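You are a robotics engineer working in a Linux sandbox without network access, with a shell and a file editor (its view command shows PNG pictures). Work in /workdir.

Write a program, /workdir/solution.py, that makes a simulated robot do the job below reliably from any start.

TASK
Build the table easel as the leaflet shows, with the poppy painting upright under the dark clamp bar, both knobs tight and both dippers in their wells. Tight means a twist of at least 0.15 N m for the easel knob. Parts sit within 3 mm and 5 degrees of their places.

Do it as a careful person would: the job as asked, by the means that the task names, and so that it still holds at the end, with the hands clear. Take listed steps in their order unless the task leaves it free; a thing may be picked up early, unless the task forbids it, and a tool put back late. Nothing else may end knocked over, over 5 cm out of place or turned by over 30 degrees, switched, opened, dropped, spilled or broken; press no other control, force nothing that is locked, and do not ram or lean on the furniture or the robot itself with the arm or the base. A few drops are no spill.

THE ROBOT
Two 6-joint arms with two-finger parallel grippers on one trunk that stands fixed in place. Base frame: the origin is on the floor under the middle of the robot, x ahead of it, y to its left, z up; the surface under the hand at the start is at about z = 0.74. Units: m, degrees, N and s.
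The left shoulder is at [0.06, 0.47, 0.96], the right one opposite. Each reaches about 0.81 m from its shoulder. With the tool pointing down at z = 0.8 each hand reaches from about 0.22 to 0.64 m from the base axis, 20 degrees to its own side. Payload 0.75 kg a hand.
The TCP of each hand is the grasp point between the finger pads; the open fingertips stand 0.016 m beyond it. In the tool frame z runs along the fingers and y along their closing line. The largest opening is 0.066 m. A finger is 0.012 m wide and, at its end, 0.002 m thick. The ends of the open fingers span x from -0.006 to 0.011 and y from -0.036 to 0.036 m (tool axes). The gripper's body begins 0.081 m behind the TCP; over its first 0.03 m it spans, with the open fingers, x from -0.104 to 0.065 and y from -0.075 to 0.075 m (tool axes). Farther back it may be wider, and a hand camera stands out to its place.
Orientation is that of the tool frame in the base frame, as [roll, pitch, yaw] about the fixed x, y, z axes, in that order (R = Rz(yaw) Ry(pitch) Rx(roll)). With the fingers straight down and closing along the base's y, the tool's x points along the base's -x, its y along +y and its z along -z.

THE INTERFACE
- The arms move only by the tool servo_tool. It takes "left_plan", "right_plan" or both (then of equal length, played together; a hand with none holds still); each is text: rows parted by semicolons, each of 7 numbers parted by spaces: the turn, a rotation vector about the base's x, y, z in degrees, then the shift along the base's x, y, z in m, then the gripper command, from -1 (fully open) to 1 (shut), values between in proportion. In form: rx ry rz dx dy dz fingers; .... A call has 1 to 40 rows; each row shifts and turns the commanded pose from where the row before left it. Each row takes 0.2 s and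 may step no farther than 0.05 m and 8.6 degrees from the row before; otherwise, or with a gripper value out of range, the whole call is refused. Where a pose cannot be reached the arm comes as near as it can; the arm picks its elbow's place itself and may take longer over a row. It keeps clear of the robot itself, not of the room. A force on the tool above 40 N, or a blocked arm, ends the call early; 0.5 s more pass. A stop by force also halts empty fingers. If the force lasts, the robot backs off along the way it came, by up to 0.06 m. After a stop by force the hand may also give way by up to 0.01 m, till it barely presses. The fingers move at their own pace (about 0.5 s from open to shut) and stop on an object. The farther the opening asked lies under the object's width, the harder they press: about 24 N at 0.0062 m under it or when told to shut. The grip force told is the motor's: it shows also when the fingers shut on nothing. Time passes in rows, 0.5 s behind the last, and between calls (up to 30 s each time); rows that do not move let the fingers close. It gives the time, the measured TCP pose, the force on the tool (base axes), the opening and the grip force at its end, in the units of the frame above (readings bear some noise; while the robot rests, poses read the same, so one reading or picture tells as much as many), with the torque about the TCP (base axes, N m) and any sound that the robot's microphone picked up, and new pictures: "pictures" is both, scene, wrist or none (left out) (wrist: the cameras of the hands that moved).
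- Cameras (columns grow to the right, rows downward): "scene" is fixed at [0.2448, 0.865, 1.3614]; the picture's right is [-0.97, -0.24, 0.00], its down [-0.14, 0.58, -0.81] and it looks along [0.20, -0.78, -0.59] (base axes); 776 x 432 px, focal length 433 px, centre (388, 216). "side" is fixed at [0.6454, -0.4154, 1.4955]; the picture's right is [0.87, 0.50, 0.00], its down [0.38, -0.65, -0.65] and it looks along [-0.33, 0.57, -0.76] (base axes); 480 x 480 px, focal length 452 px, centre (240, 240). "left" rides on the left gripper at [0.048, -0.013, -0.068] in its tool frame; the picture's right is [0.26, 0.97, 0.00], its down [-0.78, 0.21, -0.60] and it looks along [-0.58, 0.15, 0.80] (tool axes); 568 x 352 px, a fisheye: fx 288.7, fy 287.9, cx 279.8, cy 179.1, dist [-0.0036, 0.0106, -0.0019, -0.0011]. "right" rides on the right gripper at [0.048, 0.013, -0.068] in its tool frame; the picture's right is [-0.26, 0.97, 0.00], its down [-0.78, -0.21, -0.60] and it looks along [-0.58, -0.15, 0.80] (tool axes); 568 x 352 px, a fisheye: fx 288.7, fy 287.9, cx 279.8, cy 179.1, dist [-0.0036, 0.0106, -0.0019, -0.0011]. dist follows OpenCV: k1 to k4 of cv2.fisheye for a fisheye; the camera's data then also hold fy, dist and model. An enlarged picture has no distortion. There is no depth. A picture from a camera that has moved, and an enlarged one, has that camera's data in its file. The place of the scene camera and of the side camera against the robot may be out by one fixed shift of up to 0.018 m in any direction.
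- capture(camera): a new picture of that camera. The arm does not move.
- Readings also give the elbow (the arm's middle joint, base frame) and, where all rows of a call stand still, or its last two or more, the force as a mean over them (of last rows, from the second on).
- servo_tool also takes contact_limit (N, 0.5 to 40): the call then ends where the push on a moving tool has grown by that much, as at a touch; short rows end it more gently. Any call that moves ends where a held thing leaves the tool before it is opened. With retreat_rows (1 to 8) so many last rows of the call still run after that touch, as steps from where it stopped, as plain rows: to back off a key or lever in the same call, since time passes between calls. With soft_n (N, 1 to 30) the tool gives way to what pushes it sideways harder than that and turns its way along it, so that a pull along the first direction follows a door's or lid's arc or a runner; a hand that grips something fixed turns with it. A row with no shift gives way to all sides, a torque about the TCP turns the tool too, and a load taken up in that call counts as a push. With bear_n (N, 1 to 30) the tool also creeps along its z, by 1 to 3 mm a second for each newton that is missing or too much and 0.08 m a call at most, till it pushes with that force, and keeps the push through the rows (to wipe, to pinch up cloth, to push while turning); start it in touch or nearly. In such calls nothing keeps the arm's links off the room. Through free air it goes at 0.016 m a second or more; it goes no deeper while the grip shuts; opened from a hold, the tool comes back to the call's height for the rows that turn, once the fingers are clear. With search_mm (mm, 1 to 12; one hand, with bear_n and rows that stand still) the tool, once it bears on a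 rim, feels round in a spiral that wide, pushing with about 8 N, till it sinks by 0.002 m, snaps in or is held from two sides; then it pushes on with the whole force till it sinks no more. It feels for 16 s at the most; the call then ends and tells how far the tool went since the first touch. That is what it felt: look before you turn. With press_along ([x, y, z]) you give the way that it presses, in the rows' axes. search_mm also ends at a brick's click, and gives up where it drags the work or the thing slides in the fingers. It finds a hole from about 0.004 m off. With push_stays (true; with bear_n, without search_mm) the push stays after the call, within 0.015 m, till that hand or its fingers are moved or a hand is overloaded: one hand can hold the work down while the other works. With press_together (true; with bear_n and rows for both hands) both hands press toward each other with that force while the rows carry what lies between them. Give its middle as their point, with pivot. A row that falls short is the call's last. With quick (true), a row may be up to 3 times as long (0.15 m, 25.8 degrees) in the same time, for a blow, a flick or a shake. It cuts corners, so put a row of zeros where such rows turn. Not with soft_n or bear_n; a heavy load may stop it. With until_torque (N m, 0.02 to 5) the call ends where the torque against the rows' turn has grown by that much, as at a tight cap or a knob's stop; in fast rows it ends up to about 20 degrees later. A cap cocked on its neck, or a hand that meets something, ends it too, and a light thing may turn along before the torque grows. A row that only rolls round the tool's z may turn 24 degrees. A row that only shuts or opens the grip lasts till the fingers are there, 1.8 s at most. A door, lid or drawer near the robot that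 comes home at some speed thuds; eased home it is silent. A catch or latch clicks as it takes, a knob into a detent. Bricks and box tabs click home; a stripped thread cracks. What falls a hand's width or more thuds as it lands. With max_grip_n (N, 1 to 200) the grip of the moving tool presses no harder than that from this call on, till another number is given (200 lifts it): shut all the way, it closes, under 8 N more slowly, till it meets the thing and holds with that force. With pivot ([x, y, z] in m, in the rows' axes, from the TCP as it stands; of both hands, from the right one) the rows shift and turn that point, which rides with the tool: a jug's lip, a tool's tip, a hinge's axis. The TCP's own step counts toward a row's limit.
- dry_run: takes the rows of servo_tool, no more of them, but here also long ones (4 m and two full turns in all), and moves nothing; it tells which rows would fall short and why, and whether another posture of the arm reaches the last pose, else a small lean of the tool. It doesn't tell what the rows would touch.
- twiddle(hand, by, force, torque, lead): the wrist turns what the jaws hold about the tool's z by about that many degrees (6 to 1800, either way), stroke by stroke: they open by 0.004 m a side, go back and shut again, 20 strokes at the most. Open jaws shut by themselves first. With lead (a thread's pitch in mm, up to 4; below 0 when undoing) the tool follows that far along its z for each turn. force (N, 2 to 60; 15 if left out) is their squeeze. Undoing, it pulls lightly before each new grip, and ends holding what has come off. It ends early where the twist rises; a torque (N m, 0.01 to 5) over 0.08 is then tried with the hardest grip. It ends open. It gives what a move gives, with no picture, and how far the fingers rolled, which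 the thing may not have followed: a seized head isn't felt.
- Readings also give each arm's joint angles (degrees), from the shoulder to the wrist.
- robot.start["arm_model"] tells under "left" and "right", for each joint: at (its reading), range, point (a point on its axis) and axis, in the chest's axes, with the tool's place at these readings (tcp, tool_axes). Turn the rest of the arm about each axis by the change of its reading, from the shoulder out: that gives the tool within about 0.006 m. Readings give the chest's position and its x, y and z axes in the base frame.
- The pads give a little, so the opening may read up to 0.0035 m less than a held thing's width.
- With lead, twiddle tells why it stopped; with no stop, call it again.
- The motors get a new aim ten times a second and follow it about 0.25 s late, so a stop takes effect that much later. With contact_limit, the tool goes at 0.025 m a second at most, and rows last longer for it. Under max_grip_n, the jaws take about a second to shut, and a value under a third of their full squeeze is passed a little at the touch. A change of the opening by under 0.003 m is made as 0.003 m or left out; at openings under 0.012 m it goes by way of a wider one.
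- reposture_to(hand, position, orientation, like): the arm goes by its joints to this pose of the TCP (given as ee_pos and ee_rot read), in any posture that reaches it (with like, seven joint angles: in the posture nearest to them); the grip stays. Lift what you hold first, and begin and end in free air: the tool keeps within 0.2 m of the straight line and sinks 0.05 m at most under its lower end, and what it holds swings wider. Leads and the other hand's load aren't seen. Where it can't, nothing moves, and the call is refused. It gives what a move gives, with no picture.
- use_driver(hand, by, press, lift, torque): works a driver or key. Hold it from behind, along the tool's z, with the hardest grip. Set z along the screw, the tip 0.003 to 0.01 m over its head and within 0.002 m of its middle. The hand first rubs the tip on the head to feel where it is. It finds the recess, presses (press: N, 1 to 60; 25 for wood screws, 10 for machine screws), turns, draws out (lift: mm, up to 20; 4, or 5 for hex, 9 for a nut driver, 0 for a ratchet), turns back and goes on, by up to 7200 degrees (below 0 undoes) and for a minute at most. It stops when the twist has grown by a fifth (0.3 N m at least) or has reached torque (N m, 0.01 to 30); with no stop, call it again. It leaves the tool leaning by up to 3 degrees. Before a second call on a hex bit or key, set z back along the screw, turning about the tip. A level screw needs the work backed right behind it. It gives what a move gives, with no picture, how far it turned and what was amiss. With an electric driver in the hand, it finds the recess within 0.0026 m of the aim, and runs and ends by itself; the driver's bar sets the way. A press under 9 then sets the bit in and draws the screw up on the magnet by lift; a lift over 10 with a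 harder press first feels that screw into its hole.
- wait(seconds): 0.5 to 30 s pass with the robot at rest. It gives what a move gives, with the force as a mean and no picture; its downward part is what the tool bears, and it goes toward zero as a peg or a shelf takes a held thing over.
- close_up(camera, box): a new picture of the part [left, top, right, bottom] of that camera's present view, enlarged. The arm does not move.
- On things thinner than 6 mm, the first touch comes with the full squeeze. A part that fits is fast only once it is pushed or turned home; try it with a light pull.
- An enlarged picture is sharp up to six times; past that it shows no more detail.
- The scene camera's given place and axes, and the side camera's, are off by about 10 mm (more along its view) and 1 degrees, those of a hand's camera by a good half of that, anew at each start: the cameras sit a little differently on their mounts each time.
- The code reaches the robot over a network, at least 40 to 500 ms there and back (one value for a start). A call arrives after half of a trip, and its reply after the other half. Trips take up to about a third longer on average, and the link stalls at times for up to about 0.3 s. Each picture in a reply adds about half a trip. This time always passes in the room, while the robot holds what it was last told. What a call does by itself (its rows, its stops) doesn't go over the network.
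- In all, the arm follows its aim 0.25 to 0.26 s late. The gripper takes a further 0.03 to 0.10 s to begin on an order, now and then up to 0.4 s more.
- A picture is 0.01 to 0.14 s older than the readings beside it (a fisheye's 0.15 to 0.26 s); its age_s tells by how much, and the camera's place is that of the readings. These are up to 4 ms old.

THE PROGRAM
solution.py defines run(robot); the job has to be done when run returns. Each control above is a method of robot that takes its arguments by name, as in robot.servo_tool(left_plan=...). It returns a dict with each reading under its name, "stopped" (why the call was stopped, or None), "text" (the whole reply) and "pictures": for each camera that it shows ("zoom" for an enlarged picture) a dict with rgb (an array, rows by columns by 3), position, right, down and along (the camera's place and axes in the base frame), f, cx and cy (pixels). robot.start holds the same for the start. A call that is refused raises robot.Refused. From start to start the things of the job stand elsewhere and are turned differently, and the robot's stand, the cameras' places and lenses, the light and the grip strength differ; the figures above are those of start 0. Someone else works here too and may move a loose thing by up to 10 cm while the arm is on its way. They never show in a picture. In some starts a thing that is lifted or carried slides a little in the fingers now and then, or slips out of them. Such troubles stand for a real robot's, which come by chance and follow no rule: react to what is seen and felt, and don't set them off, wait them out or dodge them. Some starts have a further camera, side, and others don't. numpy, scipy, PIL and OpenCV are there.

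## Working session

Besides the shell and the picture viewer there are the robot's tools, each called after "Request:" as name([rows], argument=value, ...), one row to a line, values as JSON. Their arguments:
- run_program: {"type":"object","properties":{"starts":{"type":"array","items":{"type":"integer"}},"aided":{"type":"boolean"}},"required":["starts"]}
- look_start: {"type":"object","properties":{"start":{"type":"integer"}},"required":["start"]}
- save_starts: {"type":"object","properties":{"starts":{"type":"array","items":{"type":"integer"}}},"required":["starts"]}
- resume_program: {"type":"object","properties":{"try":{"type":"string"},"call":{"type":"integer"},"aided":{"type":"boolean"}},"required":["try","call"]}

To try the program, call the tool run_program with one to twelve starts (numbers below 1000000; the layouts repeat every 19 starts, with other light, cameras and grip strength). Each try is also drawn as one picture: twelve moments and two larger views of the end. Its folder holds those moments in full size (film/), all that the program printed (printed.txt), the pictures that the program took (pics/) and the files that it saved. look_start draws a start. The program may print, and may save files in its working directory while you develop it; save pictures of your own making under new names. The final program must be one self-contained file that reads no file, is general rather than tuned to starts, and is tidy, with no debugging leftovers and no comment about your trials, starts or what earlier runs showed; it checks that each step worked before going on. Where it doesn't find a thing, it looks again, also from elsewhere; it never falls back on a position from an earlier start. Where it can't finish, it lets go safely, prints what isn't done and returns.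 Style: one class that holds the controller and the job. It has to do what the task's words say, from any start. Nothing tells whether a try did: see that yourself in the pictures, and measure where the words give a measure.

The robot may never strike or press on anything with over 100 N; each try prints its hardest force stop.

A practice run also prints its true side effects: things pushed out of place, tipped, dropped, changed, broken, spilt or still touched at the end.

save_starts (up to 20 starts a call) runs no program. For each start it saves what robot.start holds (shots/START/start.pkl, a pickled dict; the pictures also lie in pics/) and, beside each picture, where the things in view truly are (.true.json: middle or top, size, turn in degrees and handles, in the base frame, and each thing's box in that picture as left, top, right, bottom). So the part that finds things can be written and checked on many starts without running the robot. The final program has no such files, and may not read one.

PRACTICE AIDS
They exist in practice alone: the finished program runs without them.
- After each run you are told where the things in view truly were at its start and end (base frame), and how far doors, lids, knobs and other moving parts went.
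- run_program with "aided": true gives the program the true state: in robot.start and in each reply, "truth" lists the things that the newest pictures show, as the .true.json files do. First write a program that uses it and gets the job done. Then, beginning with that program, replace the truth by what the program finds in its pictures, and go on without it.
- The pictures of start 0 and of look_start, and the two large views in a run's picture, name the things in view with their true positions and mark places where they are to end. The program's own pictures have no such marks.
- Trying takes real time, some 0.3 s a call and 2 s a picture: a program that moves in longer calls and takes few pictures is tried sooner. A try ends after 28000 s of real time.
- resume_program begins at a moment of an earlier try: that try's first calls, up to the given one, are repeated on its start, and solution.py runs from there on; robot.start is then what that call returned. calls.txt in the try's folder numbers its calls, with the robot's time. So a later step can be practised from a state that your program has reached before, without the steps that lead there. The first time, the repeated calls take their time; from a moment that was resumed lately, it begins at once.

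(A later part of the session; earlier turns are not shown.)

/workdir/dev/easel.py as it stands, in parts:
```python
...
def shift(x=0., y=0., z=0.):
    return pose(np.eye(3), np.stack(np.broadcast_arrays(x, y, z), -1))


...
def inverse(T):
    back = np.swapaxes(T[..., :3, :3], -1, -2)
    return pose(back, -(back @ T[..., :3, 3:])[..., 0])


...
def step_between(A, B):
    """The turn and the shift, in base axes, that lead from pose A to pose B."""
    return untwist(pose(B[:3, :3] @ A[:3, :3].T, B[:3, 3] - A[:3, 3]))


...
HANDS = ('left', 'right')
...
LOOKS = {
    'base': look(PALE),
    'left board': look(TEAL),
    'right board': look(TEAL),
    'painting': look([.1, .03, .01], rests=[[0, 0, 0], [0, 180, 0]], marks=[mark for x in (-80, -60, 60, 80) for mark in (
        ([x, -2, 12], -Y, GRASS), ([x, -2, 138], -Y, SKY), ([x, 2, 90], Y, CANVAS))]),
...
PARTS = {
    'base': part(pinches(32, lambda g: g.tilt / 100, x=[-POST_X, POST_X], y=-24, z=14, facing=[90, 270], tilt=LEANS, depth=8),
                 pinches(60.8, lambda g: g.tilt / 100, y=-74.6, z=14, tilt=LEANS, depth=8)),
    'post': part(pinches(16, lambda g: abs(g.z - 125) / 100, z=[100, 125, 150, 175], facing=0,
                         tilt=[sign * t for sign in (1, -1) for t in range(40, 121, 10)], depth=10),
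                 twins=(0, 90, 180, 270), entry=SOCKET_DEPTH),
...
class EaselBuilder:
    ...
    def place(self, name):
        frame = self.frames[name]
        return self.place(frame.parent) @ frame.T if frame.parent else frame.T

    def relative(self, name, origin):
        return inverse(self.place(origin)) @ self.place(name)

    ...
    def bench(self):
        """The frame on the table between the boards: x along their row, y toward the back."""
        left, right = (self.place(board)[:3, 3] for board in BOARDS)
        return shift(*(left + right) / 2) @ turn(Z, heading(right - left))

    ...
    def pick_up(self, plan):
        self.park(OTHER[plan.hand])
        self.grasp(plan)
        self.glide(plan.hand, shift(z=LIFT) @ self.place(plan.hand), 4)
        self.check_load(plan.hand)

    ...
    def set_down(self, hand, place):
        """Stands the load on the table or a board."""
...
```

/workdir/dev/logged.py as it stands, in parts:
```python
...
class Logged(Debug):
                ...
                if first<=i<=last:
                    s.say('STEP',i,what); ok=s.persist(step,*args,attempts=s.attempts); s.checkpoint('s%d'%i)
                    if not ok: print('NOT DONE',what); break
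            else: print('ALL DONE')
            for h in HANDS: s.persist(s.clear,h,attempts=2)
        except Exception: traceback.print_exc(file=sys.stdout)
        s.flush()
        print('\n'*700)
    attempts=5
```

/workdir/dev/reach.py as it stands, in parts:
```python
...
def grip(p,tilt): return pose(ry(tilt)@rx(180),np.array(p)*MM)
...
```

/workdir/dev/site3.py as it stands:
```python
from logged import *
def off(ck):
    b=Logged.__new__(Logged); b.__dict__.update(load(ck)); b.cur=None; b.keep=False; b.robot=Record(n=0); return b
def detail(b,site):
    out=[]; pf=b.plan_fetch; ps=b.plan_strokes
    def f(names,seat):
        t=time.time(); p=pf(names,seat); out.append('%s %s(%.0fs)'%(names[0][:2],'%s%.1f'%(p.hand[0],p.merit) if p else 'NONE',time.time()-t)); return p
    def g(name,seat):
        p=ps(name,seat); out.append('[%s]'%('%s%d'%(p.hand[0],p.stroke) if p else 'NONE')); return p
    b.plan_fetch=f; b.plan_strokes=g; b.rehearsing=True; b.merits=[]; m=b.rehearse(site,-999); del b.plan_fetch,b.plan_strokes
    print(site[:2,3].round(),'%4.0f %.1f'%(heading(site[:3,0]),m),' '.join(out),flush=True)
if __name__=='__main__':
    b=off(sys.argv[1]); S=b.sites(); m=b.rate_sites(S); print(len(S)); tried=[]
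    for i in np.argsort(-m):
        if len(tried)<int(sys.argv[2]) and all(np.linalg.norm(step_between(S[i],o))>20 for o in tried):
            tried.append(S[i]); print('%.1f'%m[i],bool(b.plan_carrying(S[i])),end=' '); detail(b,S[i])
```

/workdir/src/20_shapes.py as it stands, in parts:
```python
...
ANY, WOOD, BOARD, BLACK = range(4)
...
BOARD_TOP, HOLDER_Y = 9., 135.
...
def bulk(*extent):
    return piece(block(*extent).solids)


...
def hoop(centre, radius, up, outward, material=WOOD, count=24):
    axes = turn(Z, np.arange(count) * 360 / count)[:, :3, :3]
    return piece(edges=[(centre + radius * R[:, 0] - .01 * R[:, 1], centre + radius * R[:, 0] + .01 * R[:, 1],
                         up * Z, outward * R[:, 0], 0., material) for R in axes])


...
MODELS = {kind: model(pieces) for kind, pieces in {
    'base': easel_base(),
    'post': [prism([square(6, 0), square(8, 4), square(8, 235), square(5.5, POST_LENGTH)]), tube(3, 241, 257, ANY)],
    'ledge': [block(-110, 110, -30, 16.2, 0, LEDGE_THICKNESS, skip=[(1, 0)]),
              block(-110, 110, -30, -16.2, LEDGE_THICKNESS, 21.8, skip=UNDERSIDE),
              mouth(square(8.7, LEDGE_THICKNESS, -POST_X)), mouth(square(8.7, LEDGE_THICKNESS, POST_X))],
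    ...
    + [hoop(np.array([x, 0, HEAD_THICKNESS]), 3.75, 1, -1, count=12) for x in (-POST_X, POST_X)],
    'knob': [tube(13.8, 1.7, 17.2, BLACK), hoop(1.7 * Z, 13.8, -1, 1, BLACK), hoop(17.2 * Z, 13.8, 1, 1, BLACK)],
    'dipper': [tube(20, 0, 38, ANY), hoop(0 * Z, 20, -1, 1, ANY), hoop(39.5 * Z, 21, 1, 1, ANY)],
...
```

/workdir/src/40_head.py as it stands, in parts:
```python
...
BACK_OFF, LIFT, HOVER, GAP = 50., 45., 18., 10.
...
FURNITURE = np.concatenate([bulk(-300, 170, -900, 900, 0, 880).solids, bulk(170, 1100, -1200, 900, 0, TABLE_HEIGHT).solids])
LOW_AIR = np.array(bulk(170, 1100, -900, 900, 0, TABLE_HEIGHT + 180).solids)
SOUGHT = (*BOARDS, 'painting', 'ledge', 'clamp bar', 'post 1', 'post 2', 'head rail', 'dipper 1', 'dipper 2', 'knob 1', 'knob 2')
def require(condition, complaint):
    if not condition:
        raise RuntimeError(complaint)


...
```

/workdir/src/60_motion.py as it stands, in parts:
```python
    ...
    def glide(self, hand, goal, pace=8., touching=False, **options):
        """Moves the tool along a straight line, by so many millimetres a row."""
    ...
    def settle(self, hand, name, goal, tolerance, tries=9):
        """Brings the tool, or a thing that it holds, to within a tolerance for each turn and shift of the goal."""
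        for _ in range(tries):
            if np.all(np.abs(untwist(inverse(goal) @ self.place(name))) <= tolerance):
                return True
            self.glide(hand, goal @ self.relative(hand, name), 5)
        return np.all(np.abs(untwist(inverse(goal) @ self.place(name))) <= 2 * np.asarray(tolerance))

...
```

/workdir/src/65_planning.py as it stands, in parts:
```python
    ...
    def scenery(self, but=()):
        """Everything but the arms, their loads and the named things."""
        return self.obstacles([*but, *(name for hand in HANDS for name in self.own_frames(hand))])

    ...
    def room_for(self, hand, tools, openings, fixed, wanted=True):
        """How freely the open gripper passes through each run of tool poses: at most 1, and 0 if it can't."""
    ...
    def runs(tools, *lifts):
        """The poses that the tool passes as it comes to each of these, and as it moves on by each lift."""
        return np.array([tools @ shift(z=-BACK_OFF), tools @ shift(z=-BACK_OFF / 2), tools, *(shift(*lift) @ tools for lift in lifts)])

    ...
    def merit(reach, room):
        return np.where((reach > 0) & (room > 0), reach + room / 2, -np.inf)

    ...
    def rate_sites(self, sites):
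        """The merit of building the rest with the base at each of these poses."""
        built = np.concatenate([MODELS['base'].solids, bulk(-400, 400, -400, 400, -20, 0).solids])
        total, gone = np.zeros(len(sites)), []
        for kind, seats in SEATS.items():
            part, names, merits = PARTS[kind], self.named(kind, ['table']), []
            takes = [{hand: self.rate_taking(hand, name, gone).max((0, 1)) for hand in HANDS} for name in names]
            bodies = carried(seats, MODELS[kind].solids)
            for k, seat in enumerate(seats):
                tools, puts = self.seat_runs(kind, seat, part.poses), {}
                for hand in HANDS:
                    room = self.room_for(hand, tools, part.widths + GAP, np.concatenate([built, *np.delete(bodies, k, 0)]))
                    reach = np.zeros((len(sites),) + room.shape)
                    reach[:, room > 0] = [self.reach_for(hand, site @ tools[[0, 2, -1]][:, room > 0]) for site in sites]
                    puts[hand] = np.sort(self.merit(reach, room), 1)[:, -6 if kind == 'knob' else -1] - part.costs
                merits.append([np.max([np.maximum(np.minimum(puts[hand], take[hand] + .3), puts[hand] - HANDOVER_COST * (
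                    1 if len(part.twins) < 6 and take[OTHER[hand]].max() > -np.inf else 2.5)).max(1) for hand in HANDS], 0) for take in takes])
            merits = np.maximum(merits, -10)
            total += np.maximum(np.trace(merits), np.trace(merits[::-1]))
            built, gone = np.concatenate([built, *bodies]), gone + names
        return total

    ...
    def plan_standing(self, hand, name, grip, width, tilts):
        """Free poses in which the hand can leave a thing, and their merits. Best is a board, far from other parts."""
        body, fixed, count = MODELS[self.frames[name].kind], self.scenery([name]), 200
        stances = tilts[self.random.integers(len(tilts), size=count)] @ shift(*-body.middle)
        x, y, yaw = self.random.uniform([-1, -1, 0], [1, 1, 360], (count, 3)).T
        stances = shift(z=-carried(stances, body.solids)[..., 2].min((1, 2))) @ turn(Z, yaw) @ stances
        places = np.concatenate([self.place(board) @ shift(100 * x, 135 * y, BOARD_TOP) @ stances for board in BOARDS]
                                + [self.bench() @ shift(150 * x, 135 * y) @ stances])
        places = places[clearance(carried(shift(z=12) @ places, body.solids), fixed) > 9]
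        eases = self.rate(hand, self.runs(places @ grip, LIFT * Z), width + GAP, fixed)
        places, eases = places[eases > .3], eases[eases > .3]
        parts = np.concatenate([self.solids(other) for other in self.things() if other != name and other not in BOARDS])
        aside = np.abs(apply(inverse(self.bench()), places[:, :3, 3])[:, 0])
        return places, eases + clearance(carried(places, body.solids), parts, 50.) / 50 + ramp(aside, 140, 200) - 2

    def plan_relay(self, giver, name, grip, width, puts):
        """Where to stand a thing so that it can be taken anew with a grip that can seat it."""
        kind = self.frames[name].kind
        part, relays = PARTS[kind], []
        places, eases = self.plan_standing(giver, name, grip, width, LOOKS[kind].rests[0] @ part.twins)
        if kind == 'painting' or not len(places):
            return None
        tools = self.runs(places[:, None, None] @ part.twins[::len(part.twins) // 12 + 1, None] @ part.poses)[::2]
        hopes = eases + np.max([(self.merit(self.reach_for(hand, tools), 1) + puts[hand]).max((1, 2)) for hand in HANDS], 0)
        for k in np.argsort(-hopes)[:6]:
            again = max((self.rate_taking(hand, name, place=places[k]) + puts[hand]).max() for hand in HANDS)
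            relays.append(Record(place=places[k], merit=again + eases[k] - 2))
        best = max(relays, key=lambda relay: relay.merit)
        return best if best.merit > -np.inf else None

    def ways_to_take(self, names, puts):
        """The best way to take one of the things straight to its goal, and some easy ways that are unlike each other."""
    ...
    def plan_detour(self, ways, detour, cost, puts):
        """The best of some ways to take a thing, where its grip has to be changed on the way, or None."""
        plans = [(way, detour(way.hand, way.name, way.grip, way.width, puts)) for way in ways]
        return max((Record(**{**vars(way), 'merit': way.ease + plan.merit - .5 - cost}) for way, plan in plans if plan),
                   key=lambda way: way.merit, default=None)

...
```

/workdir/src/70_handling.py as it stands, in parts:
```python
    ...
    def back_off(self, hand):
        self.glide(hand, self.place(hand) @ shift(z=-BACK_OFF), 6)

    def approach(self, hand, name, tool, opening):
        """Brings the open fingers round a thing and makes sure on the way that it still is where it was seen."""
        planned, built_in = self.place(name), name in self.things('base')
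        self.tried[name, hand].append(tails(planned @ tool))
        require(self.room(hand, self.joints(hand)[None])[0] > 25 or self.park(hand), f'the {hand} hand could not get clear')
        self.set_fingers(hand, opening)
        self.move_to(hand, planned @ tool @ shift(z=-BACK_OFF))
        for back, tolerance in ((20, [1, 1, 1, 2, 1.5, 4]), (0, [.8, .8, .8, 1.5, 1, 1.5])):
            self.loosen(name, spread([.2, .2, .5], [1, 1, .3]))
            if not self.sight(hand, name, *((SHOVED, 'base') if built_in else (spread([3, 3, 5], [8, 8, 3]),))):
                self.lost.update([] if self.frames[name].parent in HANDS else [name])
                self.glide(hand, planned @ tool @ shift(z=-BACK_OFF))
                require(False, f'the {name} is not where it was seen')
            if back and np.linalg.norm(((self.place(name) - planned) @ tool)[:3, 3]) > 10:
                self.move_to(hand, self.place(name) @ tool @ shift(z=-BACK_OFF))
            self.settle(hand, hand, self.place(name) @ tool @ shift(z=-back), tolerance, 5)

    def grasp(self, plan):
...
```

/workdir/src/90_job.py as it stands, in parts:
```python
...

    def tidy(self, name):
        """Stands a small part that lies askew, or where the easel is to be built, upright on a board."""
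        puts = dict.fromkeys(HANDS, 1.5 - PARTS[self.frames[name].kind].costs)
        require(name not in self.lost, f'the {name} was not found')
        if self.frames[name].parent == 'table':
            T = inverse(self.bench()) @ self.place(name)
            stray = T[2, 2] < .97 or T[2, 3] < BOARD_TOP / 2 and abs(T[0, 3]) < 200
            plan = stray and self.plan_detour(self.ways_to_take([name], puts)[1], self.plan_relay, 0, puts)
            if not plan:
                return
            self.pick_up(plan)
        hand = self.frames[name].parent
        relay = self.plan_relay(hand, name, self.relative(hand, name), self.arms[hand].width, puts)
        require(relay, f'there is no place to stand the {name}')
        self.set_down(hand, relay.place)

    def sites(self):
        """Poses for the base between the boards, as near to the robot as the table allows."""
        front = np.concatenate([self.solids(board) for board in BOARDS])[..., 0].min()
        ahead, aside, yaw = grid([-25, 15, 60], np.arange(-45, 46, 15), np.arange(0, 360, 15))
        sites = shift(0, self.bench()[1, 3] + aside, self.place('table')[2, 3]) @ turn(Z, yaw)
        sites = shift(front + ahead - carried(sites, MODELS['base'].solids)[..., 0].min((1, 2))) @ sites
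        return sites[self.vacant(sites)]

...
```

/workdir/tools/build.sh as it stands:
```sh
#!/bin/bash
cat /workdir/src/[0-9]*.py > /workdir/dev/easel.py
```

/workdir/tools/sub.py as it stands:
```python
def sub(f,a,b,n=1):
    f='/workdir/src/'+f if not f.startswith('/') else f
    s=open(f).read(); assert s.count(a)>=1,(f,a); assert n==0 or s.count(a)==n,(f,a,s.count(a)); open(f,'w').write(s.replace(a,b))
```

```bash
cd /workdir/tools; python3 - <<'E'
from sub import sub
sub('20_shapes.py',"hoop(17.2 * Z, 13.8, 1, 1, BLACK)],","hoop(17.2 * Z, 13.8, 1, 1, BLACK),\n             bulk(-5, 5, -5, 5, 0, 1.7)],")
f='65_planning.py'
sub(f,"LOOKS[kind].rests[0] @ part.twins)\n        if kind == 'painting' or not len(places):\n            return None\n",
"np.concatenate(LOOKS[kind].rests[:, None] @ part.twins))\n        if kind == 'painting' or not len(places):\n            return None\n        eases += (places[:, 2, :3] @ LOOKS[kind].rests[0, 2, :3] - 1) * (1 if kind == 'knob' else 300)\n")
sub(f,"self.scenery([name]), 200","self.scenery([name]), 400")
sub(f,'''        tools = self.runs(places[:, None, None] @''','''        places, eases = places[np.argsort(-eases)[:80]], -np.sort(-eases)[:80]
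        tools = self.runs(places[:, None, None] @''')
s=open('/workdir/src/90_job.py').read()
i,j=s.index("    def tidy("),s.index("    def sites(")
s=s[:i]+'''    def tidy(self, name):
        """Stands a small part that lies askew, or where the easel is to be built, upright on a board."""
        part = PARTS[self.frames[name].kind]
        room = self.room_for('left', self.runs(part.poses), part.widths + GAP, FLOOR)
        puts = dict.fromkeys(HANDS, self.merit(1, room - .3) - part.costs)
        require(name not in self.lost, f'the {name} was not found')
        for _ in range(3):
            if self.frames[name].parent == 'table':
                T = inverse(self.bench()) @ self.place(name)
                stray = T[2, 2] < .97 or T[2, 3] < BOARD_TOP / 2 and abs(T[0, 3]) < 150
                plan = stray and self.plan_detour(self.ways_to_take([name], puts)[1], self.plan_relay, 0, puts)
                if not plan:
                    return
                self.pick_up(plan)
            hand = self.frames[name].parent
            relay = self.plan_relay(hand, name, self.relative(hand, name), self.arms[hand].width, puts)
            require(relay, f'there is no place to stand the {name}')
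            self.set_down(hand, relay.place)

'''+s[j:]
open('/workdir/src/90_job.py','w').write(s)
sub('40_head.py',"LOW_AIR =","FLOOR = np.array(bulk(-400, 400, -400, 400, -20, 0).solids)\nLOW_AIR =")
sub(f,"np.concatenate([MODELS['base'].solids, bulk(-400, 400, -400, 400, -20, 0).solids])","np.r_[MODELS['base'].solids, FLOOR]")
sub(f,"        eases += (places[:, 2, :3] @ LOOKS[kind].rests[0, 2, :3] - 1) * (1 if kind == 'knob' else 300)\n","        eases += places[:, 2, :3] @ LOOKS[kind].rests[0, 2, :3] - 1\n")
sub(f,"np.concatenate(LOOKS[kind].rests[:, None] @ part.twins))","np.concatenate(rests[:, None] @ part.twins))")
sub(f,"        part, relays = PARTS[kind], []\n","        part, rests, relays = PARTS[kind], LOOKS[kind].rests[:None if kind == 'knob' else 1], []\n")
sub(f,"@ LOOKS[kind].rests[0, 2, :3] - 1","@ rests[0, 2, :3] - 1")
E
cd ..; tools/build.sh; cd dev; cat > t4.py <<'E'
from site3 import *
b=off(sys.argv[1])
for name in ['knob 1','knob 2','knob 2']:
    part=PARTS['knob']; room = b.room_for('left', b.runs(part.poses), part.widths + GAP, FLOOR)
    puts = dict.fromkeys(HANDS, b.merit(1, room - .3) - part.costs); t=time.time()
    T=inverse(b.bench())@b.place(name); print(name,T[:3,3],T[:3,2],room)
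    ways=b.ways_to_take([name],puts)[1]; best=None
    for w in ways:
        r=b.plan_relay(w.hand,name,w.grip,w.width,puts)
        print('  ',w.hand,'%.2f'%w.ease,w.grip[:3,2],r and (round(r.merit,2),r.place[:3,3],r.place[:3,2]))
        if r and (not best or r.merit>best.merit): best=r
    print(time.time()-t)
    if name=='knob 2': b.frames[name].T=inverse(b.place('table'))@best.place
E
python3 t4.py ../runs/026_start3/ck_s0.pk
```

```text
knob 1 [-172.89  107.59    9.44] [-0. -0.  1.] [0.33 0.24 0.21 0.25 0.36 0.22 0.15 0.14 0.21 0.   0.   0.   0.43 0.48 0.36 0.37 0.38 0.   0.  ]
   left 1.06 [ 0.17  0.3  -0.94] (np.float64(0.84), array([380.9 , 225.33, 748.5 ]), array([-0.  , -0.01,  1.  ]))
   left 0.98 [ 0.48  0.13 -0.87] (np.float64(1.08), array([374.43, 252.29, 748.65]), array([-0.  , -0.01,  1.  ]))
   left 0.97 [ 0.24  0.24 -0.94] (np.float64(0.76), array([392.67, 249.  , 748.64]), array([-0.  , -0.01,  1.  ]))
   left 0.80 [ 0.    0.64 -0.77] (np.float64(1.11), array([369.92, 255.05, 748.66]), array([-0.  , -0.01,  1.  ]))
   left 0.96 [ 0.48  0.13 -0.87] (np.float64(0.9), array([380.71, 247.81, 748.62]), array([-0.  , -0.01,  1.  ]))
   left 0.74 [ 0.32  0.56 -0.77] (np.float64(0.81), array([426.53, 247.51, 748.64]), array([-0.  , -0.01,  1.  ]))
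   left 0.80 [ 0.09  0.15 -0.98] (np.float64(1.01), array([370.44, 237.59, 748.56]), array([-0.  , -0.01,  1.  ]))
   left 0.65 [ 0.62 -0.17 -0.77] (np.float64(1.02), array([374.16, 263.79, 748.71]), array([-0.  , -0.01,  1.  ]))
6.79463791847229
knob 2 [-136.41  -38.3    13.65] [0.99 0.13 0.01] [0.33 0.24 0.21 0.25 0.36 0.22 0.15 0.14 0.21 0.   0.   0.   0.43 0.48 0.36 0.37 0.38 0.   0.  ]
   left 1.05 [ 0. -1. -0.] None
   left 0.89 [-0.   -0.94 -0.34] (np.float64(-1.2), array([374.69, 247.14, 762.22]), array([ 0.6, -0.8, -0. ]))
   left 1.00 [-0. -1. -0.] None
   left 0.77 [ 0.   -0.94 -0.34] (np.float64(-1.41), array([416.54, 157.72, 753.25]), array([-0.55, -0.84,  0.  ]))
0.8548638820648193
knob 2 [-192.81 -131.01   22.57] [ 0.78  0.62 -0.  ] [0.33 0.24 0.21 0.25 0.36 0.22 0.15 0.14 0.21 0.   0.   0.   0.43 0.48 0.36 0.37 0.38 0.   0.  ]
   left 1.02 [ 0. -1. -0.] (np.float64(-0.47), array([376.  , 229.6 , 762.12]), array([-0.22,  0.98,  0.01]))
   left 0.97 [ 0.   -0.94 -0.34] (np.float64(-1.08), array([404.98, 102.02, 753.25]), array([-0.96,  0.27,  0.  ]))
   left 0.71 [ 0.   -0.77 -0.64] (np.float64(0.92), array([374.39, 287.05, 748.84]), array([-0.  , -0.01,  1.  ]))
   left 0.77 [-0. -1. -0.] None
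   left 0.36 [-0.   -0.94 -0.34] (np.float64(-1.08), array([401.5 ,  86.49, 753.25]), array([-0.88, -0.47,  0.  ]))
2.231292247772217
```

```bash
cd /workdir/tools; python3 - <<'E'
from sub import sub
sub('90_job.py',"self.merit(1, room - .3)","self.merit(1, room)")
sub('60_motion.py','''            self.glide(hand, goal @ self.relative(hand, name), 5)
''','''            if not self.glide(hand, goal @ self.relative(hand, name), 5):
                break
''')
sub('70_handling.py','''            self.settle(hand, hand, self.place(name) @ tool @ shift(z=-back), tolerance, 5)
''','''            goal = self.place(name) @ tool @ shift(z=-back)
            if not self.settle(hand, hand, goal, tolerance, 5) and np.abs(step_between(goal, self.place(hand))).max() > 6:
                self.back_off(hand)
                require(False, f'the fingers could not get round the {name}')
''')
sub('/workdir/dev/logged.py','attempts=5','attempts=4')
E
cd ..; tools/build.sh; sed -i 's/go(0,2)/go()/' solution.py
```

```text
(no output)
```

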